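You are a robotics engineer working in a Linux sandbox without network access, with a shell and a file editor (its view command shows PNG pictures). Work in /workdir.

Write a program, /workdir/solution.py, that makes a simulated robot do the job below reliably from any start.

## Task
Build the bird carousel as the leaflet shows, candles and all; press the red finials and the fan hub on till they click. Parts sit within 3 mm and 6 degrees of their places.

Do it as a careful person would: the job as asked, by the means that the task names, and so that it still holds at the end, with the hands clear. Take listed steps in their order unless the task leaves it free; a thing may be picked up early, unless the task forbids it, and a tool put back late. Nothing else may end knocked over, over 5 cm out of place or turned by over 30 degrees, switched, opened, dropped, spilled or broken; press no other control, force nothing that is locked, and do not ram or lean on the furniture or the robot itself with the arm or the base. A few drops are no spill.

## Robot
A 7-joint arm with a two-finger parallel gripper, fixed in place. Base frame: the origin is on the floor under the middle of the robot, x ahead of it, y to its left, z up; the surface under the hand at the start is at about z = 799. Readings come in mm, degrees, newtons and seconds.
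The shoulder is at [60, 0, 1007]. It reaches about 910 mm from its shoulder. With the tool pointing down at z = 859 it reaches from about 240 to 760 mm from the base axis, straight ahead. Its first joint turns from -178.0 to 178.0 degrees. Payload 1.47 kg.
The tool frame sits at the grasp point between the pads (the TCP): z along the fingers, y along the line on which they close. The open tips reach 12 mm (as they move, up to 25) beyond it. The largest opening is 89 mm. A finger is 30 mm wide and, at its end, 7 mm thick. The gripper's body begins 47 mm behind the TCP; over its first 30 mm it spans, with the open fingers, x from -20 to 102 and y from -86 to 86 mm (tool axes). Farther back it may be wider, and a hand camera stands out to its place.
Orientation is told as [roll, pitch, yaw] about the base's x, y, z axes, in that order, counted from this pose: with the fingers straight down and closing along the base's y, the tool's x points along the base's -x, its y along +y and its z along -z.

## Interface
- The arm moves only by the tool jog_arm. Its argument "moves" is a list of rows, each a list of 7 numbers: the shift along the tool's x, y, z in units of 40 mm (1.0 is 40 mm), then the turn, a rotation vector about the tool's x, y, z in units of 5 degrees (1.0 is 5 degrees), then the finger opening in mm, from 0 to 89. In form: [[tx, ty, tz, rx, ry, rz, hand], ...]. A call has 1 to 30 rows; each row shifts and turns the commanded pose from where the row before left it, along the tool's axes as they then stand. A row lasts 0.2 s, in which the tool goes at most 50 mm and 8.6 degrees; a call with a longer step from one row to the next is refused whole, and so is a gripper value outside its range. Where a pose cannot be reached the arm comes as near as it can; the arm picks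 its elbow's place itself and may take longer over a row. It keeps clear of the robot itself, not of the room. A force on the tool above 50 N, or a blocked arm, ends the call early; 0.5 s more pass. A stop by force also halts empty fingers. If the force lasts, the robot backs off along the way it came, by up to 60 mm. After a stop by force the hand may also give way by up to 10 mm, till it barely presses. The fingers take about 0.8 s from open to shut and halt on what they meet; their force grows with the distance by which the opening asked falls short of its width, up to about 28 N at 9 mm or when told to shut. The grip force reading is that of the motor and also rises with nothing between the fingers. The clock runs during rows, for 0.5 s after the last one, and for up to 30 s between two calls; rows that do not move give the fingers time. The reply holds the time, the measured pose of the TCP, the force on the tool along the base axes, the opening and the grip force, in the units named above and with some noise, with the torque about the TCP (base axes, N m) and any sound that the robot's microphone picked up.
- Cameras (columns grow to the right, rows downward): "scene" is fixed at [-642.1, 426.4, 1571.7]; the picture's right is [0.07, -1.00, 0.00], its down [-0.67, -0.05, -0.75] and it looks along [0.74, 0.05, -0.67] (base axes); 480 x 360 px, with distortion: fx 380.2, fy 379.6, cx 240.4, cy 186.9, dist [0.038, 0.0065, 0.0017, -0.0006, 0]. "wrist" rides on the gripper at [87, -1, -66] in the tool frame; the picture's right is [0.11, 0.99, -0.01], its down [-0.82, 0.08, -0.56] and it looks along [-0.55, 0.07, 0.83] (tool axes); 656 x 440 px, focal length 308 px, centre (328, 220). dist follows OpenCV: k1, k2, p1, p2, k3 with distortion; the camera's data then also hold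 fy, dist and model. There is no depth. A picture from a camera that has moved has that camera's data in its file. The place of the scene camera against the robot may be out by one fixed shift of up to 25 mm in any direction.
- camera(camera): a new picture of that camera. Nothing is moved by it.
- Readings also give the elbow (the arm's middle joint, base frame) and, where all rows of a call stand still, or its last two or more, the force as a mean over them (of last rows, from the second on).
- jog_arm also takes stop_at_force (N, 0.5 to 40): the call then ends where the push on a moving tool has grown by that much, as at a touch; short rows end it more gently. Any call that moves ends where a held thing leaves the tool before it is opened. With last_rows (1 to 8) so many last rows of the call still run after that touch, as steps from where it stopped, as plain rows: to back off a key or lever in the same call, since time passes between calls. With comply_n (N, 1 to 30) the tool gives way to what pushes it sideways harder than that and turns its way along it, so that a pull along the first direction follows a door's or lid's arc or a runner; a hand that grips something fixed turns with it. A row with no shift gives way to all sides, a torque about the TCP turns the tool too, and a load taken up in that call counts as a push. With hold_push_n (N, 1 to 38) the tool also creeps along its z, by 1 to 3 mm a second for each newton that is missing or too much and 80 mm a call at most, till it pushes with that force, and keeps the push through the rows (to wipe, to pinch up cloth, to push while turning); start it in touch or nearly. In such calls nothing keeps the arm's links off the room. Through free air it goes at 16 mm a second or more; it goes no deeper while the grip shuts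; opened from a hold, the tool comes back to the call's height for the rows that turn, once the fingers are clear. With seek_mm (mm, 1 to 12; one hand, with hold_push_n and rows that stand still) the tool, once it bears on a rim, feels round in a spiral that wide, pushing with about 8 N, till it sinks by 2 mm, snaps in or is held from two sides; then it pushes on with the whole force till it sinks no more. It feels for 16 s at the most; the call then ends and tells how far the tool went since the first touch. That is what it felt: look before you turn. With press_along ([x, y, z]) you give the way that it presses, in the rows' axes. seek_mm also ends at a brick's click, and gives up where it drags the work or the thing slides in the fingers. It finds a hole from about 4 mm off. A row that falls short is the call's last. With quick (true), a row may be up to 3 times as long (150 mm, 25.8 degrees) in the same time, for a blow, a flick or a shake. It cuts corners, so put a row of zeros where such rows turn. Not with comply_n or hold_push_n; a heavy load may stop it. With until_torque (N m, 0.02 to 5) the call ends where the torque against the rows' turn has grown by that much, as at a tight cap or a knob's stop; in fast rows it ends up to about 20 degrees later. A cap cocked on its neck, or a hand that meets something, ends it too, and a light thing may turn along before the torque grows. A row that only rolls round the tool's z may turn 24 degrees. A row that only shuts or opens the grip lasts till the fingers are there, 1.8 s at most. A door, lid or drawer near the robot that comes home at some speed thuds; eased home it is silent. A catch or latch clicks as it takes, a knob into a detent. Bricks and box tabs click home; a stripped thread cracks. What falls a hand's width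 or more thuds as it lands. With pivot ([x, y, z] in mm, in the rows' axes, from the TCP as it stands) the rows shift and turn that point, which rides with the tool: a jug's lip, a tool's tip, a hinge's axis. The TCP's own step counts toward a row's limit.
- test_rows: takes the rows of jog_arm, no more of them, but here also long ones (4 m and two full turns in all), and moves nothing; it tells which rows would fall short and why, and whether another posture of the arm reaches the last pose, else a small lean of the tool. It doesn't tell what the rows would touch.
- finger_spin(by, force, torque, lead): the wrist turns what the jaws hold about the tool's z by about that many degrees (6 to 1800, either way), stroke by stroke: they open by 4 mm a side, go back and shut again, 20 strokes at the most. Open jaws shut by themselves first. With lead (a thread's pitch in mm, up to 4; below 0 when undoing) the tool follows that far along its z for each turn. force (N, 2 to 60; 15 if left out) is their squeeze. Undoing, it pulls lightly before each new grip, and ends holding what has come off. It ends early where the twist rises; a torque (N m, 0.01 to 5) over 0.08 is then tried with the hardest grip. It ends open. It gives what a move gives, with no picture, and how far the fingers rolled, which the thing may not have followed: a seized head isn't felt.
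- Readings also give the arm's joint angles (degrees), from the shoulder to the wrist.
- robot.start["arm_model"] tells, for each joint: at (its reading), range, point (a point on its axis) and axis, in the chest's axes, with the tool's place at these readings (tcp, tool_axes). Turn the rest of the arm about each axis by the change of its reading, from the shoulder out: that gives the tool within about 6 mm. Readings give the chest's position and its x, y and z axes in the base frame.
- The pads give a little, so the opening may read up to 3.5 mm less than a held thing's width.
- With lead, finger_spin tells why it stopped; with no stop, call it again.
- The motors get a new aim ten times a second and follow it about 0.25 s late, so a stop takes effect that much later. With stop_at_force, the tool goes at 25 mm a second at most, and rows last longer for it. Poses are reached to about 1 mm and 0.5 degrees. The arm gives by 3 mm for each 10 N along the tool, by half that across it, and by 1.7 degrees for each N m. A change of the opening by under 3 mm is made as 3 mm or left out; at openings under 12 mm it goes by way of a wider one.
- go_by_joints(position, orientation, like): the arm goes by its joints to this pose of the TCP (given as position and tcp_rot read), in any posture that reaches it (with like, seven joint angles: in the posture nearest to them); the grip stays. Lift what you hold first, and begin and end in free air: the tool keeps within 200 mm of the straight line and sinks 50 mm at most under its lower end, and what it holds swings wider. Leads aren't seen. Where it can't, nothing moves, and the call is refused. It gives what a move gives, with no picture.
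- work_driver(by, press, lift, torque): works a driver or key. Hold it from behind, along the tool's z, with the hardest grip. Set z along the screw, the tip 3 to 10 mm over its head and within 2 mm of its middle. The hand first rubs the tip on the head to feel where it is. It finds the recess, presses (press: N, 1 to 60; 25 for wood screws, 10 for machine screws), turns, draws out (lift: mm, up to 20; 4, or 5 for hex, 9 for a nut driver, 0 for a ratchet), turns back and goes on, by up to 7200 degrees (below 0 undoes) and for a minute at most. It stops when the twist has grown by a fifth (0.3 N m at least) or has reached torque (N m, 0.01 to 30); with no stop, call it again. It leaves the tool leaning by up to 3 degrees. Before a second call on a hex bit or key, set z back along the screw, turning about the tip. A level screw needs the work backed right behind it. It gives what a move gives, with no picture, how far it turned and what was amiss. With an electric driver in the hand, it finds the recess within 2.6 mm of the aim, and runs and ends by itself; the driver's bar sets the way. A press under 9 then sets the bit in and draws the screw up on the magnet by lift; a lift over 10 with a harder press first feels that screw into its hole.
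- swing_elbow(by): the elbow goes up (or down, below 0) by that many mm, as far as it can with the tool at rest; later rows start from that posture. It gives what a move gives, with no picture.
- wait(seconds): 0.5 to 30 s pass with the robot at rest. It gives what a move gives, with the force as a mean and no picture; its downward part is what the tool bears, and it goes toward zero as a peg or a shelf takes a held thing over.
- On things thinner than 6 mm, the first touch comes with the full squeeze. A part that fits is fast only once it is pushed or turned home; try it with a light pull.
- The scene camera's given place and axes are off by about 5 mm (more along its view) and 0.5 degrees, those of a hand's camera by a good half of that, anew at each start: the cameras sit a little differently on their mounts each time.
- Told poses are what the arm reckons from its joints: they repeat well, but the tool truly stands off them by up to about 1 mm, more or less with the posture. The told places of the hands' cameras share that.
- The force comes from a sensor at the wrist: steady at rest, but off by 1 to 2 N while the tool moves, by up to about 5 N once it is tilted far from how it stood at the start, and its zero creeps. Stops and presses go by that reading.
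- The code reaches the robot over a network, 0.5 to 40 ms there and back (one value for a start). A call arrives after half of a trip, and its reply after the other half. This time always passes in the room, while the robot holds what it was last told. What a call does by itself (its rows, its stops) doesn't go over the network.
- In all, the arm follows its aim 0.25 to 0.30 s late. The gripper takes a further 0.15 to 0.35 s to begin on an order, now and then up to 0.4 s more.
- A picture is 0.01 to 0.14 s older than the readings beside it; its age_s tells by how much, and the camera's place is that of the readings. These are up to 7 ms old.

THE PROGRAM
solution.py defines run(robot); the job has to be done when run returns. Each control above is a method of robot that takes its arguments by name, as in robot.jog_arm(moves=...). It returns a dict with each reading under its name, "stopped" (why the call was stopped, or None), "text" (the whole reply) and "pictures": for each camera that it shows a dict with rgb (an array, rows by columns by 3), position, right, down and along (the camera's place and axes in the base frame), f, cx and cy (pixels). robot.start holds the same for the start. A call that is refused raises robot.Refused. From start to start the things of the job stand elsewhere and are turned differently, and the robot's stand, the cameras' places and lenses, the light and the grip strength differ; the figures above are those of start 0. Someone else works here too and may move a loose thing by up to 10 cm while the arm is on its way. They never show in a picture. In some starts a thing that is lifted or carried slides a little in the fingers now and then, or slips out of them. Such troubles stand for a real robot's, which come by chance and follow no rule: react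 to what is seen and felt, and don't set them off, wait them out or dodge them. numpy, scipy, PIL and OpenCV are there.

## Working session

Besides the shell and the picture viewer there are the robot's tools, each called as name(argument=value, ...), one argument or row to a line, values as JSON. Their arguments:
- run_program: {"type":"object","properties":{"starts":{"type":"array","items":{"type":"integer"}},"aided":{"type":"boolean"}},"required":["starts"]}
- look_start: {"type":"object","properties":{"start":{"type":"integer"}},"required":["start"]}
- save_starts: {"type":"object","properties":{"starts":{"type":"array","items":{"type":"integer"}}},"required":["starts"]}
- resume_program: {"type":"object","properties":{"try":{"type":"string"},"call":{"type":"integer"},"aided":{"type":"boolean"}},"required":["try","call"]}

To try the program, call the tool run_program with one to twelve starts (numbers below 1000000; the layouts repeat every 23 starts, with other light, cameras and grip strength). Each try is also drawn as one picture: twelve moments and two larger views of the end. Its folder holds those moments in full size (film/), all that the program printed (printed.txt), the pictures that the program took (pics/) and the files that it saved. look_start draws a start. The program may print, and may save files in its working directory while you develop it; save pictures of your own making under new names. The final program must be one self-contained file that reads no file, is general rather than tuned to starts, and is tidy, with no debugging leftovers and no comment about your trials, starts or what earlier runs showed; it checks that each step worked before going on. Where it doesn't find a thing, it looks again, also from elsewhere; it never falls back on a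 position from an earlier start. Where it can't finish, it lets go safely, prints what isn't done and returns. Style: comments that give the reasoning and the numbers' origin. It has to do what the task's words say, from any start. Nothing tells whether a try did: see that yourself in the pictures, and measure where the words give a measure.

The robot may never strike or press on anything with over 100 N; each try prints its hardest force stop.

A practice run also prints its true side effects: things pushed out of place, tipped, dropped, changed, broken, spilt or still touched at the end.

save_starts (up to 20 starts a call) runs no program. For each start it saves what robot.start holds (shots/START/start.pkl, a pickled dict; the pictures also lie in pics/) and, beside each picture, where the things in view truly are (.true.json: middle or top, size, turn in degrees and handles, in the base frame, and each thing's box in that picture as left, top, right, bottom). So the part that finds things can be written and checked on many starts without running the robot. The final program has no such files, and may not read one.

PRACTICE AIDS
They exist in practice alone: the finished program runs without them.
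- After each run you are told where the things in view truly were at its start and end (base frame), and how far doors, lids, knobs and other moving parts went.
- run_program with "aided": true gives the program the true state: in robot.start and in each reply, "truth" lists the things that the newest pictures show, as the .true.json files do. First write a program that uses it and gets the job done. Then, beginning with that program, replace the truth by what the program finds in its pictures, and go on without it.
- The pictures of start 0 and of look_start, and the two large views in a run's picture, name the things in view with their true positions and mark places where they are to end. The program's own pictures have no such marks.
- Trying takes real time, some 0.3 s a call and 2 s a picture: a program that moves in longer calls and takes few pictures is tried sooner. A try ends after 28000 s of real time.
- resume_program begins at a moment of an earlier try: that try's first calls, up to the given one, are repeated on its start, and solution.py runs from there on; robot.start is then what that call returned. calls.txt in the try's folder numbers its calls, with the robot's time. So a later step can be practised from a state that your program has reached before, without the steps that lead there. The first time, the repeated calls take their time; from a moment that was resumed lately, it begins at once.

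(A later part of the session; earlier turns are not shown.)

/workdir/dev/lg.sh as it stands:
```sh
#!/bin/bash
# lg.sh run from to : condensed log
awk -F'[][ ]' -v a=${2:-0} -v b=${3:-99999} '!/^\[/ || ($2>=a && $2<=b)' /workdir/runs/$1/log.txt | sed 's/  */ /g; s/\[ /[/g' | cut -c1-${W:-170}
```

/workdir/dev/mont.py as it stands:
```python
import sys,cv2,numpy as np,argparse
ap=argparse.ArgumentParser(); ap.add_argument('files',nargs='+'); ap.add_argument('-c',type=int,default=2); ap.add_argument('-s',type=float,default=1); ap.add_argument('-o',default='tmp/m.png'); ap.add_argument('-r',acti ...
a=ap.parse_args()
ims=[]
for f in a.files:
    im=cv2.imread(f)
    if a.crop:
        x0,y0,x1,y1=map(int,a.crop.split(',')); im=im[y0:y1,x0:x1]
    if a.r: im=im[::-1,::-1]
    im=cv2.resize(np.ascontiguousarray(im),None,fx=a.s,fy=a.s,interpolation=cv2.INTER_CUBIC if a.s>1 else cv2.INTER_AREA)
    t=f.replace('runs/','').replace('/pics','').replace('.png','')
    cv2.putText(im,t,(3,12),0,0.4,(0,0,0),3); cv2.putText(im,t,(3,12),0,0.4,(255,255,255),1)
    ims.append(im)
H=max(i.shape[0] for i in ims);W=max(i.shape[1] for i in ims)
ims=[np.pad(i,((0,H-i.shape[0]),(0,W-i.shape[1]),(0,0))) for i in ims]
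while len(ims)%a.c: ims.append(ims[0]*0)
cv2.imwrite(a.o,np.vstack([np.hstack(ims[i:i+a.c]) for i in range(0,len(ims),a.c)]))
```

```bash
cd /workdir && cat src/f_plan.py src/b_kit.py
```

```text
# ---------------------------------------------------------------------------------------------
# Planning: which grasp, and which way, leave the hand enough room
# ---------------------------------------------------------------------------------------------

Pinch = collections.namedtuple('Pinch', 'point axis width depth cost roll', defaults=(0, 0))
Grasp = collections.namedtuple('Grasp', 'pose settled width cost')      # the tool on the part, before and after closing
Place = collections.namedtuple('Place', 'pose cost seat', defaults=(0, None))       # a pose for the part
Visit = collections.namedtuple('Visit', 'cost place opening stops joints')  # stops: there, behind it, above it
Plan = collections.namedtuple('Plan', 'cost grasp take give')

# Where a part may be pinched; depth is how far the tips should reach past the point. A vane's stem
# may also be pinched askew: the pads roll it onto its nearer flats, or hold it across its diagonal.
PINCHES = {
    'turntable': [Pinch(146.5 * Z, Y, 5.9, 6), Pinch(115 * Z, Y, 5.9, 10, 1), Pinch(74 * Z, Y, 14.8, 10, 0.5)],
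    'bird': [Pinch(BREAST, Y, 16.8, 9)],
    'candle': [Pinch(42 * Z, Y, 12.8, 12)],
    'pillar': [Pinch(98 * Z, Y, 15.8, 18), Pinch(75 * Z, Y, 15.8, 12, 0.5)],
    'bridge': [Pinch(24 * X + 8 * Z, Y, 22, 6), Pinch(38 * X + 8 * Z, Y, 22, 6, 1)],
    'finial': [Pinch(12.5 * Z, Y, 18.6, 7)],
    'hub': [Pinch(11 * Z, Y, 48, 8)],
    'vane': [Pinch(STEM + 3.85 * Z, Y, 9.7, 8), Pinch(3 * X + 10 * Z, Y, 9.7, 8, 3)]
    + [Pinch(STEM + x * X, Z, 12.3, 4, 0.5) for x in (6.5, 8.5, 10.5)]
    + [Pinch(STEM + x * X, apply(turn(X, roll), Y), stem_width(roll), 5, 3 + 2 * (x < 0), settled - roll)
       for roll, settled, x in ((-20, 0, 0), (18, 0, 0), (35, 0, 0), (35, 0, -12), (52, 52, 1), (70, 90, 8))]}
# Further pinches, good only for turning a part over: beak to tail, top to underside, or by the peg.
TURNING_PINCHES = {
    'bird': [Pinch(0.6 * X + 31 * Z, unit((43, 0, 8)), 43.8, 6, 1)],
    'bridge': [Pinch(5.5 * Z + y * Y, Z, 11, 6, 1) for y in (-7, 7)],
    'vane': [Pinch(-10 * Z, X, 5.6, 6)]}
# The turns about its z that leave a part the same to the fingers.
ROUND = range(0, 360, 15)
SAME_TO_HOLD = {'bird': (0,), 'bridge': (0, 180), 'vane': (0,)}

# Clearances at which the hand's boxes (plate, rib, knuckle, links, camera, housing, housing, wrist)
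# and a carried part are comfortable. The farther from the tips, the less exactly they are known.
COMFORT = np.array([3.5, 4, 7, 9, 12, 14, 20, 25, 12])
TOO_TIGHT = 0.2         # share of those clearances below which a pose is ruled out
BACK_OFF = 65           # the hand looks at a part from this far behind the grasp
LIFT = 45               # clears the pegs of the rack and the board three times over


@functools.cache
def grasps_for(kind, shape, turning):
    """Every way of laying the pads over the pinch points that keeps the rest of the hand off the part."""
    grasps, scale = [], shape.scale
    for point, axis, width, depth, cost, roll in PINCHES[kind] + TURNING_PINCHES.get(kind, []) * turning:
        # Less than 3 mm inside a pad's edge, a rounded part is squeezed out.
        for side, pitch, deep, along in itertools.product((1, -1), ROUND, {depth, (depth + 3) / 2, 3},
                                                          (0, -5, 5, -9, 9, -12, 12)):
            z = apply(turn(axis, pitch), np.cross(axis, X if axis[0] == 0 else Y))
            T = frame(z, np.cross(side * axis, z), point * scale) @ shift((along, 0, deep - tip_reach(width * scale)))
            if Room(shape.points, -np.inf).spare(T, width * scale + 1.2) > 0.1:
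                blind = kind == 'vane' and T[0, 0] > 0      # the fingers hide the peg from the camera
                grasps.append(Grasp(T, about(point * scale, turn(X, roll)) @ T, width * scale,
                                    cost + 5.5 * (1 - deep / depth) ** 2 + abs(along / 8.5) ** 3 + 3 * blind))
    return grasps


def lean_cost(lean):
    """An upright hand is the most exact and has the most room; one that points upward is of no use here."""
    return np.where(lean < 93, (lean / 50) ** 2, np.inf)


def squeeze(spare):
    """The cost of having only this share of the comfortable clearances."""
    return np.where(spare > TOO_TIGHT, 1.2 / np.clip(spare, TOO_TIGHT, 1.5) - 0.8, np.inf)


class Room:
    """The table and a cloud of points that the hand must keep clear of."""

    def __init__(self, points, table):
        self.points, self.table = points, table

    def near(self, point, radius):
        return Room(self.points[norm(self.points - point) < radius], self.table)

    def heights(self, tools, low, high):
        """How far each box in the tool frame stays above the table, for one tool pose or many."""
        up = tools[..., 2, :3].copy()
        up[..., 1] = -np.abs(up[..., 1])        # the boxes stand for whichever finger is lower
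        return up @ (low + high).T / 2 - np.abs(up) @ (high - low).T / 2 + tools[..., 2, 3:] - self.table

    def spare(self, tool, opening, load=None):
        """The hand's least clearance as a share of what is comfortable; `load` is a box in the tool frame."""
        low, high = hand_boxes(opening, load)
        gaps = self.heights(tool, low, high)
        if gaps.min() > 0:
            x, y, z = np.float32(apply(inv(tool), self.points).T)
            y = np.abs(y)       # the hand is the same on both sides

            def outside(a, b):
                return np.max([a[0] - x, x - b[0], a[1] - y, y - b[1], a[2] - z, z - b[2]], 0)

            close = outside(low.min(0), high.max(0)) < 45
            x, y, z = x[close], y[close], z[close]
            gaps = np.minimum(gaps, outside(low.T[..., None], high.T[..., None]).min(1, initial=np.inf))
        return np.min(gaps / COMFORT[:len(gaps)])

    def tightness(self, tools, opening):
        """A cost for the tightest of these poses; infinite if the hand would touch something."""
        least = 1.5
        for tool in tools:
            least = min(least, self.spare(tool, opening))
            if least < TOO_TIGHT:
                break
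        return squeeze(least)

    def clears_arm(self, links):
        """Whether the forearm and the wrist (at most 55 mm from their centre lines) stay clear."""
        spine = np.vstack([*np.linspace(links[:, 3], links[:, 4], 8), links[:, 6]])
        high = self.points[self.points[:, 2] > spine[:, 2].min() - 70]
        return spine[:, 2].min() > self.table + 75 and not np.any(cKDTree(spine).query(high)[0] < 70)


class Planner:
    """Weighs poses of the hand; `shunned` lists tool poses at which something has gone wrong."""

    def __init__(self, kinematics, room, shunned):
        self.kinematics, self.room, self.shunned = kinematics, room, shunned

    def options(self, on_part, width, places):
        """The cheapest few hundred (cost with the table's nearness, cost without, place, tool pose)."""
        tools = np.array([place.pose for place in places]) @ on_part
        costs = lean_cost(angle(tools[:, :3, 2], -Z)) + [place.cost for place in places]
        costs += 3 * tools[:, 2, 1] ** 2 * (places[0].seat is None)     # a loose part may tip on the lower finger
        for other in self.shunned:
            unlike = angle(tools[:, :3, 2], other[:3, 2]) + np.abs(wrap(angle(tools[:, :3, 1], other[:3, 1]), 180))
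            costs += 6 * (norm((tools - other)[:, :3, 3]) < 30) * np.exp(-(unlike / 25) ** 2)
        least = costs + squeeze(np.min(self.room.heights(tools, *hand_boxes(width + 4)) / COMFORT[:-1], 1))
        return [(least[k], costs[k], places[k], tools[k]) for k in np.argsort(least)[:300] if least[k] < np.inf]

    def visit(self, options, openings, rise, limit=np.inf):
        """The best of the options, or None. The hand must be free both along its fingers and up by `rise`."""
        ranked = []
        for least, cost, place, tool in options:
            if least >= limit:
                break
            if cost + self.room.tightness([tool], openings[0]) >= limit:
                continue
            room = self.room.near(apply(tool, -150 * Z), 300)
            way = [tool @ shift(-back * Z) for back in (0, 15, 35, BACK_OFF)]
            tight = room.tightness(way + [shift(up * Z) @ tool for up in (20, LIFT, rise)], openings[0])
            if cost + tight < limit:
                # Wider jaws forgive more, so take the widest that costs little room.
                opening = max(o for o in openings if o == openings[0] or room.tightness(way, o) < tight + 0.3)
                stops = [tool, way[-1], shift(rise * Z) @ tool]
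                ranked.append(Visit(cost + tight + 0.3 * (opening == openings[0]), place, opening, stops, None))
        best = None
        for option in sorted(ranked, key=lambda visit: visit.cost):
            if option.cost >= limit:
                break
            strain, joints = self.kinematics.follow(option.stops)
            if option.cost + strain < limit and self.room.clears_arm(self.kinematics.forward(joints)[1]):
                best = option._replace(cost=option.cost + strain, joints=joints)
                limit = best.cost - 0.2
        return best

    def to_give(self, on_part, width, places, rise, limit=np.inf):
        return self.visit(self.options(on_part, width, places), width + np.array([4, 8]), rise, limit)

    def plan(self, grasps, starts, goals, rise):
        """A good Plan for bringing a part from one of the starts to one of the goals, or None."""
        downs = np.array([-start.pose[2, :3] for start in starts])
        leans = angle(np.array([grasp.pose[:3, 2] for grasp in grasps])[:, None], downs).min(1)
        costs = lean_cost(leans) + [grasp.cost for grasp in grasps]
        best, limit = None, 40
        for least, grasp in sorted(zip(costs, grasps), key=lambda entry: entry[0]):
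            if least >= limit:
                break
            takes = self.options(grasp.pose, grasp.width, starts)
            gives = takes and self.options(grasp.settled, grasp.width, goals)
            take = gives and self.visit(takes, grasp.width + np.array([5, 10, 18]), LIFT, limit - grasp.cost - gives[0][0])
            give = take and self.to_give(grasp.settled, grasp.width, goals, rise, limit - grasp.cost - take.cost)
            if give:
                best = Plan(grasp.cost + take.cost + give.cost, grasp, take, give)
                limit = 0.85 * best.cost - 0.2      # only a clearly better plan is worth more search
        return best

    def raised(self, tool, joints, level):
        """The pose above `tool` at the given height, drawn towards the robot if need be, and its joints."""
        inward = unit((self.kinematics.shoulder - tool[:3, 3]) * (1, 1, 0))
        up = max(level - tool[2, 3], 0)
        tools = [shift(up * (Z + pull * inward)) @ tool for pull in (0, 0.3, 0.6, 1, -0.5)]
        solved, reached = self.kinematics.solve(tools, joints)
        strain = np.where(reached, self.kinematics.strain(solved), np.inf) + np.arange(5)
        return (tools[strain.argmin()], solved[strain.argmin()]) if reached.any() else (tool, joints)

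    def route(self, start, end, opening, load):
        """The lowest clear way between two (tool, joints): straight up, across by the joints, straight down."""
        high = Room(self.room.points + 25 * Z, self.room.table + 25)
        load = load or ((-15, -opening / 2, -47), (15, opening / 2, 25))    # nothing may pass between the fingers
        for level in self.room.table + np.arange(100, 501, 40):
            (first, a), (last, b) = self.raised(*start, level), self.raised(*end, level)
            joints = np.linspace(a, b, 3 + int(np.max(np.abs(b - a) / (2, 2, 3, 2, 4, 4, 8))))
            tools, links, _ = self.kinematics.forward(joints)
            ramps = [between(*ramp, t) for ramp in ((start[0], first), (end[0], last)) for t in (0.3, 0.5, 0.75)]
            if (all(high.spare(tool, opening, load) > 1.2 for tool in tools) and self.room.clears_arm(links)
                    and all(self.room.spare(tool, opening) > 0.1 for tool in ramps)):
                # go_by_joints refuses a way that strays far from the straight line, so long arcs are split.
                sag = min(first[2, 3], last[2, 3]) - tools[:, 2, 3].min()
                pieces = 1 + int(max(np.abs(b - a)[:6].max() / 75, sag / 35))
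                tools[-1] = last
                return first, [(tools[k], joints[k]) for k in np.array_split(np.arange(1, len(joints)), pieces)]
        raise Trouble('there is no clear way for the arm')


# ---------------------------------------------------------------------------------------------
# The kit. Sizes are those of a mid-sized kit, from outlines fitted to close-up pictures; a kit
# differs from them by one common factor, which is measured on the base. Each part's z points up
# in the finished carousel. Pegs have about 0.4 mm of play a side in their holes.
# ---------------------------------------------------------------------------------------------

PLATE_TOP, SOCKET_TOP = 18.0, 31.0              # above the base's underside
CUPS = [66 * heading(a) for a in (50, 130, 230, 310)]
SOCKETS = [64 * X, -64 * X]                     # the bridge's end holes are as far apart
DISC_TOP, PIN_TOP, COLLAR_TOP, SPINDLE_TOP = 24.0, 33.3, 139.0, 151.3   # above the turntable's foot
PINS = [29 * Y, -29 * Y]
PILLAR_FOOT, PILLAR_SHOULDER, PILLAR_TOP = 12.0, 107.0, 127.0
BRIDGE_TOP, HUB_TOP, FINIAL_TOP, VANE_PEG = 11.0, 18.0, 25.0, 13.3
HUB_HOLE = 16.0                                 # radius at which the six square holes lie
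STEM = np.array([15.5, 0, 6.15])                # the middle of a vane's stem
BREAST = np.array([1.0, 0, 22])                 # where a bird is widest
RACK_TOP, BOARD_TOP = 17.0, 19.0                # the boards that hold the candles and the vanes
HOLES = {'rack': np.array([(x, y, 0) for x in (-93.5, -45.5, 2.5) for y in (-24, 24)]),
         'board': np.array([(x, y, 0) for x in (-72, 0, 72) for y in (-20, 20)])}


def ring(radius, at):
    """The rim of a hole in a flat face, as a disc without thickness."""
    return lathe([(radius, -0.01), (radius, 0.01)], at, 14)


def base_solids():
    def tube(outer, inner, at):
        return [lathe([(outer, PLATE_TOP), (outer, SOCKET_TOP)], at, 14), ring(inner, at + SOCKET_TOP * Z)]

    solids = [lathe([(83.7, 0), (85.7, 2.5), (85.7, 12.8), (81.7, PLATE_TOP)], sides=56)]
    solids += tube(7.5, 3.2, 0 * X)
    for at in SOCKETS:
        solids += tube(8.5, 4.2, at)
    for at in CUPS:
        solids += tube(8.8, 6.7, at) + [ring(13.4, at + (PLATE_TOP + 0.7) * Z)]
    return solids


def turntable_solids():
    shaft = [(7.8, DISC_TOP), (5.3, 31.6), (5.3, 58.5), (7.4, 66.8), (7.4, 81), (4, 88.3), (2.95, 88.3),
             (2.95, 136.2), (3.7, 136.2), (3.7, COLLAR_TOP), (2.95, COLLAR_TOP), (2.95, 150), (1.8, SPINDLE_TOP)]
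    pins = [lathe([(1.75, DISC_TOP), (1.75, 32.3), (0.9, PIN_TOP)], at, 8) for at in PINS]
    return [lathe([(2.8, 0), (2.8, 15.8)], sides=10), lathe([(41.8, 15.8), (41.8, DISC_TOP)], sides=40),
            lathe(shaft, sides=12)] + pins


def bird_solids():
    # Elliptic sections from tail to beak: x, bottom, top, half width.
    sections = [(-20.9, 25.9, 28.2, 2.9), (-16, 21.9, 28.2, 4.2), (-10, 17.8, 28.2, 5.9), (-4, 14.9, 29.7, 7.8),
                (2, 14.1, 31.5, 8.4), (7, 16.1, 34.2, 7.2), (11, 20, 38.8, 5.8), (15, 31.3, 38.8, 3.6),
                (18, 33.7, 37.6, 2.5), (22.1, 34.5, 35.6, 0.6)]
    circle = [heading(a) for a in range(0, 360, 30)]
    body = [[(x, w * c, (low + high + (high - low) * s) / 2) for c, s, _ in circle] for x, low, high, w in sections]
    return [loft(body), lathe([(7.9, 0), (7.9, 13.9)], sides=16)]


def candle_solids():
    return [lathe([(5.4, 0), (6.4, 1), (6.4, 51.5), (2.4, 57.5)], sides=16)]


def pillar_solids():
    return [lathe([(2.8, 0), (3.8, 1), (3.8, PILLAR_FOOT), (7.9, PILLAR_FOOT), (7.9, 22.4), (6.7, 27), (7.9, 31.8),
                   (7.9, 87.5), (6.7, 92), (7.9, 96.8), (7.9, PILLAR_SHOULDER), (3.8, PILLAR_SHOULDER),
                   (3.8, 126), (2.8, PILLAR_TOP)], sides=14)]


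def bridge_solids():
    holes = [ring(4.5, at + z * Z) for at in (*SOCKETS, 0 * X) for z in (0, BRIDGE_TOP)]
    return [block((-79, -11, 0), (79, 11, BRIDGE_TOP))] + holes


def finial_solids():
    return [lathe([(9.4, 0), (9.35, 6), (9, 15.5), (6, 20), (0.4, FINIAL_TOP)]), ring(4.2, 0 * Z)]


def hub_solids():
    low, high = (HUB_HOLE - 3.2, -3.2, HUB_TOP - 0.01), (HUB_HOLE + 3.2, 3.2, HUB_TOP + 0.01)
    holes = [block(low, high, turn(Z, 60 * k)) for k in range(6)]
    return [lathe([(24, 0), (24, HUB_TOP)], sides=32), ring(3.3, 0 * Z)] + holes


def vane_solids():
    """The origin is where the peg leaves the stem; the blade lies along x, pitched by 30 degrees."""
    half = [(32.3, 7.1), (60, 18.1), (67.5, 20), (70.3, 19.2), (72, 16.9), (74.1, 13), (76.8, 7), (78, 2)]
    blade = prism([(x, -y) for x, y in half] + half[::-1], -1, 1, shift(6.2 * Z) @ turn(X, 30))
    return [block((-4.1, -4.85, 0), (35.8, 4.85, 12.3)), block((-2.8, -2.8, -VANE_PEG), (2.8, 2.8, 0)), blade]


def stem_width(roll):
    """The width of a vane's stem between pads that are rolled against its sides."""
    return 9.7 * np.abs(np.cos(np.radians(roll))) + 12.3 * np.abs(np.sin(np.radians(roll)))


SOLIDS = {'base': base_solids(), 'turntable': turntable_solids(), 'bird': bird_solids(),
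          'candle': candle_solids(), 'pillar': pillar_solids(), 'bridge': bridge_solids(),
          'finial': finial_solids(), 'hub': hub_solids(), 'vane': vane_solids(),
          'rack': [block((-112.5, -42, 0), (112.5, 42, RACK_TOP))],
          'board': [block((-100, -56, 0), (100, 56, BOARD_TOP))]}


class Body:
    """A rigid thing of known shape, and where it is believed to be."""

    def __init__(self, kind, shape, T):
        self.kind, self.shape, self.pose = kind, shape, T
        self.parent = self.seat = None      # what it has been built onto, and its proper pose on that
        self.fast = False                   # whether it has been heard to click home

    @property
    def middle(self):
        return apply(self.pose, self.shape.middle)

    @property
    def points(self):
        return apply(self.pose, self.shape.points)

    def moved(self, T):
        return Body(self.kind, self.shape, T)

    def hides(self, eye, points):
        back = inv(self.pose)
        return self.shape.hides(apply(back, eye), apply(back, points))


# ---------------------------------------------------------------------------------------------
# The hand, in the tool frame. Sizes are from the robot's description and its own pictures.
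# ---------------------------------------------------------------------------------------------

WIDE_OPEN = 89


def tip_reach(opening):
    """How far the fingertips stand beyond the TCP; they swing on an arc (felt against a table)."""
    return float(np.interp(opening, (0, 8, 15, 30, 50, 70, 89), (24.3, 25, 25.2, 24.8, 22.8, 18.7, 12.4)))


def finger_boxes(opening):
    """(low, high) corners of one finger's plate, the rib on its back, its knuckle and its links."""
    g, tip = opening / 2, tip_reach(opening)
    return [((-15, g, tip - 41), (15, g + 7.2, tip)), ((-8, g + 7, tip - 41), (8, g + 12, tip - 12)),
            ((-15, g + 1, tip - 60), (15, g + 24, tip - 38)), ((-19, 0, -80), (19, g + 42, tip - 56))]


def hand_boxes(opening, load=None):
    """Low and high corners of a finger, the camera, the gripper's housing, the wrist and a carried load."""
    rest = [((0, -24, -100), (108, 24, -47)), ((-20, -50, -80), (20, 50, -47)),
            ((-42, -58, -150), (60, 58, -75)), ((-48, -48, -290), (48, 48, -150))]
    return np.array(finger_boxes(opening) + rest + ([load] if load else []), np.float32).swapaxes(0, 1)
```

```bash
cd /workdir && dev/lg.sh 031_start6 226 292 | grep -v "PLAN none" | cut -c1-150 | head -60
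```

```text
[226 367s] search bird r70 1.2s ['0.55 [572. -7. 808.] t90']
[226 367s] SNAP
[226 367s] PLAN 0.4s ASIDE grasp [1.04 -22.17 28.71] z[-0.09 0.87 0.49] yaw -107.6 w 43.9 costs 3.6 1.1 1.2 lean 30 30 open 18 [-8. 16. 0. 125. 50. 37
[226 367s] PLAN 2.8s ASIDE grasp [0.77 -22.38 30.15] z[0.09 0.87 -0.49] yaw 107.6 w 43.9 costs 4.2 3.6 3.5 lean 30 60 open 18 [10. 32. 0. 97. -25. 72.
[232 404s] refit bird m 0.75 d [-0.2 0.13 -0.31] r [-0.3 -0.54 0.1 ] -> [559.57 -21.34 807.18] z[0.63 0.78 0.01] yaw -38.9
[232 404s] refit bird m 0.61 d [-0.55 0.39 -0.25] r [0.36 0.53 3.77] -> [560.19 -21.85 807.3 ] z[0.57 0.82 0.01] yaw -35.2
[232 404s] confirm bird m 0.70 d [-0.01 0.02 -0.07] r [-0.2 -0.3 0.03] -> [559.57 -21.32 807.09] z[0.63 0.78 0.01] yaw -38.8
[233 407s] TROUBLE the hand met something on its way to a bird
[233 407s] Looking again: the hand met something on its way to a bird.
[233 407s] SNAP
[241 424s] refit bird m 0.75 d [-0.12 -0.2 0.1 ] r [-0.23 -0.51 0.35] -> [559.55 -21.62 807.23] z[0.62 0.78 0.01] yaw -38.5
[241 424s] refit bird m 0.62 d [-0.74 0.06 0.06] r [0.31 0.56 3.47] -> [559.74 -22.01 807.28] z[0.58 0.82 0.01] yaw -35.5
[241 424s] refit bird m 0.51 d [0.37 -0.36 0.1 ] r [-0.3 -0.16 -1.93] -> [559.45 -21.26 807.32] z[0.65 0.76 0.01] yaw -40.7
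[241 424s] confirm bird m 0.79 d [-0.11 -0.08 0.08] r [-0.12 -0.21 0.03] -> [559.45 -21.71 807.3 ] z[0.62 0.78 0.01] yaw -38.5
[242 428s] shove down [0.73 -0.19 0.66] [28.28 -28.28 0. ]
[243 430s] shove end [12.33 -11.89 0.26] [0. 0.1 1. ]
[258 444s] search bird r70 1.2s ['0.55 [584. -19. 808.] t90']
[258 444s] SNAP
[258 444s] PLAN 0.1s ASIDE grasp [0.6 -18.91 31.08] z[0. 1. -0.] yaw 180.0 w 43.9 costs 1.3 0.5 0.5 lean 1 1 open 18 [-1. 21. 0. 114. -1. 44. -61.] [-
[258 444s] PLAN 1.9s ASIDE grasp [0.6 -18.91 31.08] z[0. 1. -0.] yaw 180.0 w 43.9 costs 1.3 0.5 0.7 lean 1 2 open 18 [-1. 21. 0. 114. -1. 44. -61.] [-
[264 480s] refit bird m 0.58 d [0.43 -0.16 -0.11] r [-0.28 -0.08 -1.3 ] -> [570.96 -32.77 807.64] z[0.67 0.75 0. ] yaw -41.8
[264 480s] refit bird m 0.77 d [-0.09 -0.05 -0.21] r [-0.16 -0.42 0.3 ] -> [570.84 -33.03 807.43] z[0.65 0.76 0.01] yaw -40.2
[264 480s] refit bird m 0.53 d [0.82 -0.48 -0.04] r [-0.16 0. -3.53] -> [570.81 -32.56 807.69] z[0.69 0.72 0. ] yaw -44.0
[264 480s] refit bird m 0.70 d [-0.4 0.23 -0.05] r [0.2 0.43 3.65] -> [571.4 -33.48 807.69] z[0.6 0.8 0. ] yaw -36.8
[264 480s] confirm bird m 0.78 d [-0.07 0. -0.12] r [-0.09 -0.16 0.03] -> [570.78 -33.04 807.3 ] z[0.65 0.76 0.01] yaw -40.2
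[266 485s] took bird gap 44.1 width 43.9 off [0.58 -0.56 -2.51]
[268 487s] held bird m 0.77 gap 44.1 foot [-0.27 0.48 -0.56] r [-2.21 -1.08 -0.89] 
[268 487s] SNAP
[290 516s] search bird r60 0.9s ['0.56 [640. -101. 807.] t90']
[290 516s] SNAP
[290 516s] PLAN 0.1s ASIDE grasp [0.6 -18.91 31.08] z[0. 1. -0.] yaw 180.0 w 43.9 costs 1.3 0.3 0.4 lean 1 1 open 18 [-10. 34. 0. 94. -1. 52. 2.] [-10
[290 516s] PLAN 1.7s ASIDE grasp [0.6 -18.91 31.08] z[0. 1. -0.] yaw 180.0 w 43.9 costs 1.3 0.3 0.7 lean 1 2 open 18 [-10. 34. 0. 94. -1. 52. 2.] [-11
```

```bash
cd /workdir && cat src/g_bench.py
```

```text
# ---------------------------------------------------------------------------------------------
# The bench: what is where, and moving about and looking without touching anything
# ---------------------------------------------------------------------------------------------

PARTS = {'turntable': 1, 'bird': 2, 'candle': 4, 'pillar': 2, 'bridge': 1, 'finial': 2, 'hub': 1, 'vane': 6}
TOLD_TABLE = 799        # from the robot's description; the true height is within 10 mm of it
# How far a part may be off in its seat, by the play of its pegs and the arm's own error of about
# half a millimetre: (mm sideways, mm up, degrees of lean, degrees of turn).
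PLAY = {'base': (0.7, 0.4, 0.05, 0.4), 'turntable': (0.5, 0.3, 1, 4), 'bird': (0.5, 0.3, 0.5, 4),
        'candle': (0.4, 0.3, 1, 0), 'pillar': (0.4, 0.3, 0.3, 0), 'bridge': (0.7, 0.4, 0.2, 0.5),
        'finial': (0.7, 0.4, 0.3, 0), 'hub': (1.2, 0.4, 0.4, 4), 'vane': (0.5, 0.4, 4, 3)}
# (radius, bearing) from the shoulder of overlapping views from above, covering the arm's side of the table.
SURVEY = [(400, b) for b in (-5, 20, 45, 70, 95)] + [(600, b) for b in (85, 66, 47, 28, 9, -10)] + [(520, -26)]


class Bench:
    def __init__(self, robot):
        self.arm, self.kinematics = Arm(robot), Kinematics(robot.start)
        self.mount_error, self.table, self.scale = np.eye(4), TOLD_TABLE, 1.0
        self.shapes, self.bodies, self.built, self.clutter = {}, [], [], np.zeros((0, 3))
        self.base = self.edge = self.held = self.taken_at = None
        self.hold = self.first_hold = None      # the held part's pose in the tool frame, now and when it was taken
        self.overview, self.shunned = [], []
        self.gone = []          # (kind, place) of parts that were last seen there
        self.idle = 0           # steps since the last one that put a part in its place
        self.stale = False      # whether something has turned out not to be as the overview shows
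        # The arm's own foot, and the mast beside it on the robot's stand (placed from the scene camera's view).
        stand = Shape([lathe([(65, -250), (65, 60)]), lathe([(42, -250), (42, 550)], (-200, 180, 0))])
        self.stand = self.kinematics.shoulder + stand.skin(15)[0]

    def all_of(self, kind):
        return [body for body in self.bodies if body.kind == kind]

    def loose(self, kind):
        return [body for body in self.all_of(kind) if body not in self.built]

    def besides(self, *parts):
        return [body for body in self.bodies if body not in (*parts, self.held)]

    def on_table(self, point):
        return np.array([point[0], point[1], self.table])

    def room(self, *ignored):
        return Room(np.vstack([self.clutter] + [body.points for body in self.besides(*ignored)]), self.table)

    def planner(self, *ignored):
        return Planner(self.kinematics, Room(np.vstack([self.room(*ignored).points, self.stand]), self.table), self.shunned)

    def look(self):
        picture = self.arm.picture()
        tool = told_camera(picture) @ inv(self.arm.mount)
        return View(picture, tool, self.arm.gap, self.mount_error, self.held and self.held.moved(tool @ self.hold))

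    def aiming(self, target, distance, side, lean):
        """The tool pose that centres a target, with the camera on the given side (a bearing) of the hand.

        At a `lean` of 0 the fingers point straight down, at 33 the camera does.
        """
        T = turn(Z, side + 180) @ pose(FINGERS_DOWN) @ turn(Y, lean) @ pose(self.arm.mount[:3, :3])
        return shift(target - distance * T[:3, 2]) @ T @ inv(self.arm.mount)

    def load(self):
        """The box round the held part, in the tool frame."""
        if self.held is None:
            return None
        corners = apply(self.hold, self.held.shape.corners)
        corners = np.vstack([corners, corners * (1, -1, 1)])
        return corners.min(0), corners.max(0)

    def travel(self, tool, joints):
        arm, planner = self.arm, Planner(self.kinematics, self.room(), [])
        first, stops = planner.route((arm.tool, arm.joints), (tool, joints), max(arm.opening, arm.gap), self.load())
        if apart(arm.tool, first)[0] > 2:
            arm.move(first, step=30)
        for stop in stops:
            arm.swing_to(*stop)
        arm.move(tool)

    def back_away(self):
        """Draw the hand out of a tight spot, upward or along its fingers, whichever has more room."""
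        arm, room = self.arm, self.planner().room
        if room.spare(arm.tool, arm.gap) < 2:
            ways = [shift(LIFT * Z) @ arm.tool] + [arm.tool @ shift(-BACK_OFF * Z)] * (self.held is None)
            arm.jog(max(ways, key=lambda T: sum(min(room.spare(between(arm.tool, T, t), arm.gap), 1) for t in (0.2, 0.5, 1))),
                    step=5, stop_at_force=15)

    def look_at(self, target, distance, sides=range(0, 360, 30), leans=(33, 10)):
        """A list of one picture, from the handiest of the given directions; empty if none leaves room."""
        arm, planner, options = self.arm, self.planner(), []
        opening = arm.opening if self.held else WIDE_OPEN       # open fingers hide the least
        for side, lean in itertools.product(sides, leans):
            tool = self.aiming(target, distance, side, lean)
            if planner.room.spare(tool, opening, self.load()) > 1.5:
                strain, joints = self.kinematics.follow([tool])
                if strain < 1.5 and planner.room.clears_arm(self.kinematics.forward(joints)[1]):
                    options.append((strain + np.abs(joints[0] - arm.joints).max() / 100, (tool, joints[0])))
        if not options:
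            return []
        self.travel(*cheapest(options))
        if arm.opening != opening:
            arm.grip(opening)
        return [self.look()]

    def look_round_carousel(self):
        middle, facing = apply(self.base.pose, 110 * Z), bearing(self.base.middle - self.kinematics.shoulder)
        views = self.look_at(middle, 290, leans=(25,))
        for side in (-110, 0, 110):
            views += self.look_at(middle, 290, facing + side + np.array([-20, 0, 20]), (-25, -10))
        return views

    def come_to(self, tool, joints):
        """Go to a pose by way of one beside it; the two pictures together tell depth."""
        room, options = self.planner().room, []
        for offset in ((0, 70, -25), (0, -70, -25), (0, 80, -70), (0, -80, -70), (-60, 0, -50), (0, 0, -50)):
            beside = tool @ shift(offset)
            (solved,), (reached,) = self.kinematics.solve([beside], joints)
            spare = min(room.spare(between(tool, beside, t), self.arm.opening, self.load()) for t in (0.3, 0.6, 1))
            if reached and spare > 0.8 and np.abs(solved - joints).max() < 50:
                options.append((self.kinematics.strain(solved) + len(options) / 4 - beside[2, 3] / 200, (beside, solved)))
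        if not options:
            self.travel(tool, joints)
            return [self.look()]
        self.travel(*cheapest(options))
        first = self.look()
        self.arm.move(tool)
        return [first, self.look()]

    def overlook(self):
        """Picture the whole table from 400 mm up, where the fingers clear all that stands on it."""
        arm, foot = self.arm, self.on_table(self.kinematics.shoulder)
        arm.move(self.planner().raised(arm.tool, arm.joints, self.table + 330)[0])
        arm.opening, self.overview = WIDE_OPEN, []
        for radius, side in SURVEY:
            tool = frame(-Z, heading(side + 90), foot + radius * heading(side) + 400 * Z) @ turn(Z, 180) @ inv(arm.mount)
            if not self.overview:
                arm.swing_to([tool], self.kinematics.follow([tool])[1])
            arm.move(tool, step=45)
            self.overview.append(self.look())
        return self.atlas()

    def atlas(self):
        return Atlas(self.overview, self.on_table(self.kinematics.shoulder) + 380 * heading(40), 600)

    def calibrate(self, T, scale, views):
        T, self.scale, self.mount_error, match = calibrate(T, scale, views)
        if match < 0.3:
            raise Trouble('the base was not found')
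        self.table = T[2, 3]
        self.shapes = {kind: Shape(solids, self.scale) for kind, solids in SOLIDS.items()}
        self.base = Body('base', self.shapes['base'], T)
        self.bodies, self.built = [self.base], [self.base]
        for view in self.overview + views:
            view.correct(self.mount_error)
        self.edge = find_table_edge(self.overview, T[:3, 3], self.on_table(self.kinematics.shoulder))

    def survey(self):
        """Find the base, calibrate the camera on it, then find the parts and the clutter."""
        atlas = self.overlook()
        T, scale = find_base(self.overview, atlas.middle, 400)
        views = nearest_views(self.overview, T[:3, 3], 6)
        self.calibrate(T, scale, views)
        # The camera's place on the hand shows only when the hand turns and leans about a fixed thing.
        self.clutter = find_clutter(self.overview, self.edge, self.bodies)
        self.add_found(('turntable', 'candle', 'pillar'))
        facing, views = bearing(T[:3, 3] - self.kinematics.shoulder), views[:3]
        for side, lean in ((-130, 0), (-85, -15), (-45, 15), (0, -20), (45, 15), (85, -15), (130, 0)):
            for distance in (185, 230, 280):
                more = self.look_at(self.base.middle, distance, [facing + side], (lean,))
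                views += more
                if more:
                    break
        self.calibrate(self.base.pose, self.scale, views)
        self.find_loose()

    def survey_again(self):
        """Keep what is still in its place, and find the rest afresh."""
        atlas = self.overlook()
        if not self.refit(self.base, nearest_views(self.overview, self.base.middle, 5)):
            self.find_base_again(atlas)
        self.bodies = [body for body in self.bodies if body in self.built or body.kind in HOLES
                       or self.refit(body, nearest_views(self.overview, body.middle, 4))]
        self.find_loose()
        self.stale = False

    def find_base_again(self, atlas):
        near = Atlas(atlas.views, self.on_table(self.base.middle), 130)
        before, views = self.base.pose, nearest_views(atlas.views, self.base.middle, 5)
        for _, body in search('base', self.base.shape, USUAL_RESTS['base'], 2, near, []):
            # The base looks the same turned half round; it will have turned the lesser way.
            self.carry(self.base, cheapest([(apart(T, before)[1], T) for T in (body.pose, body.pose @ turn(Z, 180))]))
            if self.refit(self.base, views):
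                return
        self.carry(self.base, before)
        raise Trouble('the base was not found')

    def add_found(self, kinds):
        whole = self.atlas()
        for kind in kinds:
            # From above a pillar is a mere dark dot, so it is sought where the candles stand.
            candles = [body.middle for body in self.all_of('rack') or self.loose('candle') if kind == 'pillar']
            atlas = Atlas(self.overview, self.on_table(np.mean(candles, 0)), 120) if candles else whole
            found = self.candidates(kind, USUAL_RESTS[kind], self.missing(kind), atlas)
            self.bodies += [body for score, body in found if score > RECOGNISED]

    def add_board(self, kind, kinds_in_it):
        """A board's edges are soft and much hidden, so it is placed by the parts that stand in its holes."""
        feet = [self.on_table(body.pose[:3, 3])
                for name in kinds_in_it for body in self.loose(name) if body.pose[2, 2] > 0.99]
        holes, known = HOLES[kind] * self.scale, self.all_of(kind)
        boards = [Body(kind, self.shapes[kind], shift(a) @ turn(Z, bearing(b - a) - bearing(q - p)) @ shift(-p))
                  for a, b in itertools.combinations(feet, 2) for p, q in itertools.permutations(holes, 2)
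                  if abs(norm(b - a) - norm(q - p)) < 3]

        def merit(board):
            filled = sum(norm(apply(board.pose, holes) - foot).min() < 3 for foot in feet)
            views = nearest_views(self.overview, board.middle, 4)
            return filled + (2 if board in known else sweep(board, views, lattice(2, 2)).max())

        if boards:
            self.bodies = self.besides(*known) + [max(known + boards, key=merit)]

    def missing(self, kind):
        return PARTS.get(kind, 1) - len(self.all_of(kind))

    def candidates(self, kind, rests, count, atlas):
        """Like search, leaving out places at which a closer look has shown no such part."""
        empty = [place for other, place in self.gone if other == kind]
        found = search(kind, self.shapes[kind], rests, count + len(empty), atlas, self.bodies) if count else []
        return [(score, body) for score, body in found if all(norm(body.middle - place) > 5 for place in empty)][:count]

    def find_loose(self):
        self.add_found(PARTS)
        self.add_board('rack', ('candle', 'pillar'))
        self.add_board('board', ('vane',))
        self.clutter = find_clutter(self.overview, self.edge, self.bodies)

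    def lose(self, part):
        self.bodies, self.built = self.besides(part), [body for body in self.built if body is not part]
        self.gone.append((part.kind, part.middle))

    def hunt(self, kind):
        """Look closely for a missing part: where it was last seen, then wherever the overview hints at one."""
        last = [place for other, place in self.gone if other == kind][-1:]
        if any(self.find_near(kind, place, 120) for place in last):
            return
        if not any(self.find_near(kind, hint.middle, 40) for _, hint in self.candidates(kind, all_rests(kind), 3, self.atlas())):
            self.stale = True
            raise Trouble(f'a {kind} was not found')

    def find_near(self, kind, place, radius):
        """Look down on a patch from three sides for a part that lies there in any way; add it if it is there."""
        place = self.on_table(place)
        views = [view for side in (0, 120, 240) for view in self.look_at(place + 60 * heading(side), 210 + radius / 2)]
        atlas = Atlas(views or self.overview, place, radius)
        for score, body in search(kind, self.shapes[kind], all_rests(kind), 1, atlas, self.bodies):
            if score > RECOGNISED:
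                if kind == 'vane':
                    body.pose = peg_side(body, atlas.views, self.bodies)
                self.bodies.append(body)
                self.clutter = self.clutter[cKDTree(body.points).query(self.clutter)[0] > 20]
                return body
        return None

    def look_afresh(self, part, radius):
        """Forget how a part lies, and find it again from close by."""
        self.lose(part)
        found = self.find_near(part.kind, part.middle, radius)
        if found is None:
            self.stale = True
            raise Trouble(f'a {part.kind} is not where it was')
        self.gone.pop()
        return found

    def refit(self, body, views):
        """Correct a body's pose from close-ups. Returns whether it is still there."""
        lean, rise = PLAY[body.kind][2], 3 if body.kind == 'vane' else 0.3
        freedoms = [(PLAY[body.kind], body.pose)] * (body in self.built) + [((4, rise, lean, 8), shift(body.middle))]
        # Upright turned parts look the same from every side; so does the turntable with both its pins covered.
        plain = (body.kind in ('candle', 'pillar', 'finial') and body.pose[2, 2] > 0.9
                 or sum(bird.parent is body for bird in self.all_of('bird')) == 2)
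        # A bird's round breast and foot match in any turn, which would hold the fit back from beak and tail.
        turns = (0, -10, 10, -20, 20) if body.kind == 'bird' else (0,)
        for (side, rise, lean, yaw), axes in freedoms:
            T, match = max((fit(body.moved(body.pose @ turn(Z, a)), views, self.besides(body),
                                (side, side, rise, lean, lean, 0 if plain else yaw), axes, (4 + side, 4, 3, 2, 1.3, 1, 1))
                            for a in turns), key=lambda result: result[1])
            if match > RECOGNISED:
                self.carry(body, T)
                return True
        return False

    def confirm(self, body, views):
        """Refit a body; it has to be there in the newest view too, for it may be moved at any time."""
        if not (self.refit(body, views) and fit(body, views[-1:], self.besides(body), [0.5] * 6, reaches=(2, 1))[1] > 0.25):
            self.stale = True
            if body not in self.built:
                self.lose(body)
            raise Trouble(f'a {body.kind} is not where it was')

    def carry(self, body, T):
        """Move a body to pose T, and all that is built on it along with it."""
        for other in self.built:
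            if other.parent is body:
                self.carry(other, T @ inv(body.pose) @ other.pose)
        body.pose = T

    def find_pins(self, turntable, views):
        """Turn the turntable's pose so that its pins lie on the two opposite spots that differ most from the disc."""
        circle = apply(turntable.pose, [apply(turn(Z, a), PINS[0] + (PIN_TOP - 4) * Z) * self.scale for a in range(360)])
        spindle = Body('spindle', Shape([lathe([(10, 0), (10, 90), (6, SPINDLE_TOP + 4)])], self.scale), turntable.pose)
        odd = np.zeros(360)
        for view in views:
            colours, clear = sample(view.lab, view.project(circle)[None])[0], view.shows(circle)
            for body in self.besides(turntable) + view.in_front + [spindle]:
                clear &= ~body.hides(view.eye, circle)
            clear = ndimage.minimum_filter(clear, 9, mode='wrap')
            odd += np.minimum(norm(colours - ndimage.median_filter(colours, (45, 1), mode='wrap')), 20) * clear
        yaw = np.argmax(ndimage.gaussian_filter(odd[:180] + odd[180:], 3, mode='wrap'))
        turntable.pose = turntable.pose @ turn(Z, wrap(yaw, 180))

    def find_spin(self, turntable, views):
        """Follow the turntable, which spins at a touch, by the birds and vanes that ride on it."""
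        riders = [body for body in self.built if body.kind in ('bird', 'vane')]
        if not riders:
            return self.find_pins(turntable, views)

        def match(yaw):
            motion = turntable.pose @ turn(Z, yaw) @ inv(turntable.pose)
            return np.mean([sweep(body.moved(motion @ body.pose), views, lattice(1.1, 1)).max() for body in riders])

        def refined(yaw):
            axes = turntable.pose @ turn(Z, yaw)
            moved = [body.moved(axes @ inv(turntable.pose) @ body.pose) for body in riders]
            poses, matches = zip(*(fit(body, views, self.besides(*riders) + [other for other in moved if other is not body],
                                       (0.3, 0.3, 0.3, 0.3, 0.3, 4), axes, (3, 2, 1)) for body in moved))
            yaws = [np.degrees(rotvec(T @ inv(body.pose))[2]) for T, body in zip(poses, moved)]
            weights = np.array(matches) ** 4
            return -sum(matches), axes @ turn(Z, yaws @ weights / (weights.sum() + 0.01))

        (cost, T), found = refined(0), refined(max(range(-180, 180, 3), key=lambda yaw: match(yaw) - abs(yaw) / 2000))
        return self.carry(turntable, cheapest([(cost - 0.1, T), found]))

    def refit_carousel(self, views):
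        self.refit(self.base, views)
        for body in self.built:
            if body.kind == 'turntable':
                self.find_spin(body, views)

    def ways_to_sit(self, part, tool):
        """Axes in the pads' plane, and the turns out of that plane that the held part may have taken."""
        across = tool[:3, 1] @ part.pose[:3, :3]
        if part.kind not in ('bird', 'vane') or abs(across[0]) > 0.5:
            return tool @ shift(15 * Z), [np.eye(4)]
        middle = apply(part.pose, (STEM if part.kind == 'vane' else BREAST) * self.scale)
        axes = frame(np.cross(part.pose[:3, 0], tool[:3, 1]), part.pose[:3, 0], middle)
        if part.kind == 'bird':     # its round body rolls on the pads till its foot or its tail meets one
            return axes, [turn(Z, yaw) @ turn(X, roll) for yaw in range(-16, 17, 8) for roll in (-6, 0, 6)]
        # A vane's stem can only be rolled as the finger gap allows, which reads 0.3 mm wide.
        rolls = np.arange(0, 180, 3)
        misfit = np.abs(stem_width(rolls) * self.scale + 0.3 - self.arm.gap)
        rolls = wrap(bearing(across[1:]) - rolls[misfit < misfit.min() + 0.45], 180)
        return axes, [turn(X, roll) for roll in rolls if abs(roll) < 55]

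    def refit_held(self, view):
        """See how the part sits in the fingers: it can slide and swivel in the plane of the pads."""
        part = self.held.moved(view.tool @ self.first_hold)
        pads, turns = self.ways_to_sit(part, view.tool)
        roll, yaw = {'bird': (2, 3), 'vane': (2, 0.5)}.get(part.kind, (0.3, 0.5))
        view.in_front.pop()
        T, match = fit(part, [view], self.besides(), (0.4, 0.7, 0.3, roll, 0.7, yaw), pads)
        slides, guesses = lattice(12, 1)[:, [0, 2, 1]] @ pads[:3, :3].T, []
        for out_of_plane, swivel in itertools.product(turns, range(-24, 25, 3)):
            rolled = part.moved(pads @ out_of_plane @ inv(pads) @ part.pose)
            turned = part.moved(pads @ turn(Y, swivel) @ inv(pads) @ rolled.pose)
            costs = norm(slides) / 150 + abs(swivel) / 300 - sweep(turned, [view], slides)
            guesses.append((costs.min(), rolled, shift(slides[costs.argmin()]) @ turned.pose))
        for _, rolled, guess in sorted(guesses, key=lambda entry: entry[0])[:5]:
            slid, better = fit(rolled, [view], self.besides(), (1, 0.7, 2, roll, 5, yaw), pads, (4, 3, 2, 1.3, 1, 1), guess)
            # Depth shows poorly in one picture, so only a shift in the picture counts as a slide.
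            pixels = norm(view.project(part.moved(slid).points) - view.project(part.moved(T).points)).max()
            if better > match + 0.03 and pixels > 4:
                T, match = slid, better
                self.first_hold = inv(view.tool) @ T
        self.hold = inv(view.tool) @ T
        view.in_front.append(self.held.moved(T))
        return match
```

```bash
cd /workdir && cat dev/calls.py dev/tr.py dev/pic.sh dev/thaw.py; python3 dev/calls.py 031_start6 232 233; python3 dev/calls.py 031_start6 241 243; python3 dev/calls.py 031_start6 264 267; grep calibrate runs/031_start6/log.txt
```

```text
import pickle,sys,numpy as np
np.set_printoptions(suppress=True,precision=1,linewidth=200)
C=pickle.load(open('/workdir/runs/%s/calls.pkl'%sys.argv[1],'rb'))
for n,name,k,d in C:
    if int(sys.argv[2])<=n<=int(sys.argv[3]) and name!='camera':
        m=np.array(k.get('moves',[[0]*7])); s='%d %s r%d %s pos%s rot%s J%s F%s g%s %s %s'%(n,name[:3],len(m),m.sum(0)[:6]*[40,40,40,5,5,5] if 'moves' in k else np.round(k['like']),d.get('position'),d.get('tcp_rot'),np.round(d.get('joint angles')),d.get('ft_force'),d.get('finger_gap'),d.get('heard',''),str(d.get('stopped') or '')[:60])
        print(' '.join(s.split()))
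# tr.py run word from to : true places of things whose name holds the word, whenever they change
import pickle,sys
last=None
for n,name,k,d in pickle.load(open('/workdir/runs/%s/calls.pkl'%sys.argv[1],'rb')):
    if int(sys.argv[3])<=n<=int(sys.argv[4]) and name=='camera' and 'truth' in d:
        s=' | '.join('%s %s y%d t%d'%(t['name'].split()[-1][:4],[int(x) for x in t['centre']],t.get('yaw',0),t.get('tilt',0)) for t in d['truth'] if any(w in t['name'] for w in sys.argv[2].split(',')))
        if s and s!=last: print(n,s)
        last=s or last
#!/bin/bash
# pic.sh run call... : montage of the wrist pictures taken at those (log) call numbers
cd /workdir; r=$1; shift
python3 dev/mont.py $(python3 - $r "$@" <<'P'
import pickle,sys,glob
C=[c[0] for c in pickle.load(open('runs/%s/calls.pkl'%sys.argv[1],'rb')) if c[1]=='camera']
F=sorted(glob.glob('runs/%s/pics/*wrist.png'%sys.argv[1]),key=lambda f:int(f.split('/')[-1].split('_')[0]))[-len(C):]
print(*[F[min(range(len(C)),key=lambda i:abs(C[i]-int(n)))] for n in sys.argv[2:]])
P
) -c ${C:-2} -r -s ${S:-1}
exec(open('/workdir/dev/common.py').read())
cv2.setNumThreads(1)
def thaw(folder,n=None):
    folder='/workdir/runs/'+folder
    ns=sorted(int(g.split('snap')[-1][:-4]) for g in glob.glob(folder+'/snap*.pkl'))
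    n=ns[0] if n is None else ns[-1] if n<0 else n
    f = pickle.load(open('%s/snap%d.pkl' % (folder, n), 'rb'))
    b = Job.__new__(Job); b.gone = []; b.stale = False; b.lean = b.idle = 0; b.taken_at = None; b.__dict__.update(f['d']); b.arm = Arm.__new__(Arm); b.arm.__dict__.update(f['arm'])
    b.kinematics = Kinematics.__new__(Kinematics); b.kinematics.__dict__.update(f['kin'])
    b.shapes = {k: Shape(v, b.scale) for k, v in SOLIDS.items()}; b.bodies = [Body(k, b.shapes[k], frame(T[:3, 2], T[:3, 0], T[:3, 3])) for k, T, _ in f['bodies']]
    for x, (_, _, p) in zip(b.bodies, f['bodies']): x.parent = None if p is None else b.bodies[p]
    for i, x in enumerate(b.bodies): x.seat = f['seats'][i] if 'seats' in f else x.parent and inv(x.parent.pose) @ x.pose
    b.built = [b.bodies[i] for i in f['built']]; b.base = b.built[0]; b.held = None if f['held'] is None else b.bodies[f['held']]
    ov = max(k for k in (int(g.split('overview')[-1][:-4]) for g in glob.glob(folder + '/overview*.pkl')) if k <= n)
    b.overview = [View(*a, b.mount_error) for a in pickle.load(open('%s/overview%d.pkl' % (folder, ov), 'rb'))]
    return b
def plan_view(b,mid=None,radius=420,k=2,text=''):
    mid=np.array([350,300,0.]) if mid is None else mid
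    c=Chart(b.overview,b.on_table(mid)+12*Z,radius); im=cv2.resize(bgr(c.lab),None,fx=k,fy=k)
    def dots(P,col):
        for p in c.project(P): cv2.circle(im,tuple(int((a+.5)*k) for a in p),0,col,-1)
    dots(b.clutter,(255,0,255))
    for x in b.bodies: dots(apply(x.pose,c.contour(x,None,1.0,False)[0]),(0,255,0))
    return label(im,text)
def run_views(run,b):
    """call number -> lazy View"""
    C=pickle.load(open('/workdir/runs/%s/calls.pkl'%run,'rb')); cams=[c[0] for c in C if c[1]=='camera']
    F=sorted(glob.glob('/workdir/runs/%s/pics/*wrist.png'%run),key=lambda f:int(f.split('/')[-1].split('_')[0]))[-len(cams):]
    def get(n):
        f=F[cams.index(n)]; p=json.load(open(f[:-4]+'.json')); p=p.get('camera',p) if isinstance(p.get('camera'),dict) else p; p['rgb']=cv2.imread(f)[...,::-1]
        gap=([89]+[c[3]['finger_gap'] for c in C if c[0]<n and 'finger_gap' in c[3]])[-1]
        return View(p,told_camera(p)@inv(b.arm.mount),gap,b.mount_error)
    return cams,get
233 jog r14 [ 1.5 -9.2 64.5 -9.1 -1.8 5.1] pos[577.9, 8.1, 837.5] rot[11.9, -30.5, -124.2] J[ 15. 28. -3. 103. -31. 66. -30.] F[0.0, -0.5, 0.1] g62.1 stopped in row 14: the force on the tool changed by as much
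242 jog r12 [ 0. 11.6 43.5 -0. -0. -0. ] pos[554.9, 11.3, 827.3] rot[-15.0, 0.0, -134.9] J[ -3. 23. 1. 110. 11. 59. -55.] F[0.1, -0.1, 0.4] g0.0
243 jog r16 [ 0. 43.5 -11.6 -0. -0. -0. ] pos[566.5, -0.4, 826.9] rot[-14.9, 0.0, -134.9] J[ -4. 25. 0. 106. 11. 60. -56.] F[0.0, 0.1, 1.0] g0.0 stopped in row 8: the force on the tool changed by as much a
265 jog r14 [ 1.4 -8.9 64.8 -10.3 -1.7 -0.3] pos[588.9, -8.5, 827.3] rot[11.2, -1.5, -119.7] J[ 4. 17. -3. 123. -12. 32. -50.] F[-0.9, -1.1, 3.5] g61.5
266 jog r3 [-0. 0. 0. 0. 0. -0.] pos[587.9, -6.3, 828.6] rot[11.1, -1.4, -119.7] J[ 4. 17. -3. 123. -12. 32. -50.] F[-1.6, 0.7, 4.7] g44.1
267 jog r7 [ -1.4 8.6 -44.1 0. 0. -0. ] pos[587.9, -7.7, 871.2] rot[11.1, -1.5, -119.7] J[ 3. 12. -2. 121. -10. 38. -51.] F[-0.1, -0.5, 0.0] g44.1
[28 27s] calibrate 6 [248.78 277.5  798.22] z[0. 0. 1.] yaw 140.5 scale 1.0010 [-1.22 -2.72 -0.1 ] [-0.28 -0.03  0.11] match 0.61
[60 70s] calibrate 10 [249.19 277.62 799.29] z[0. 0. 1.] yaw 140.5 scale 1.0025 [-1.37 -3.12 -1.32] [-0.28  0.02  0.07] match 0.60
```

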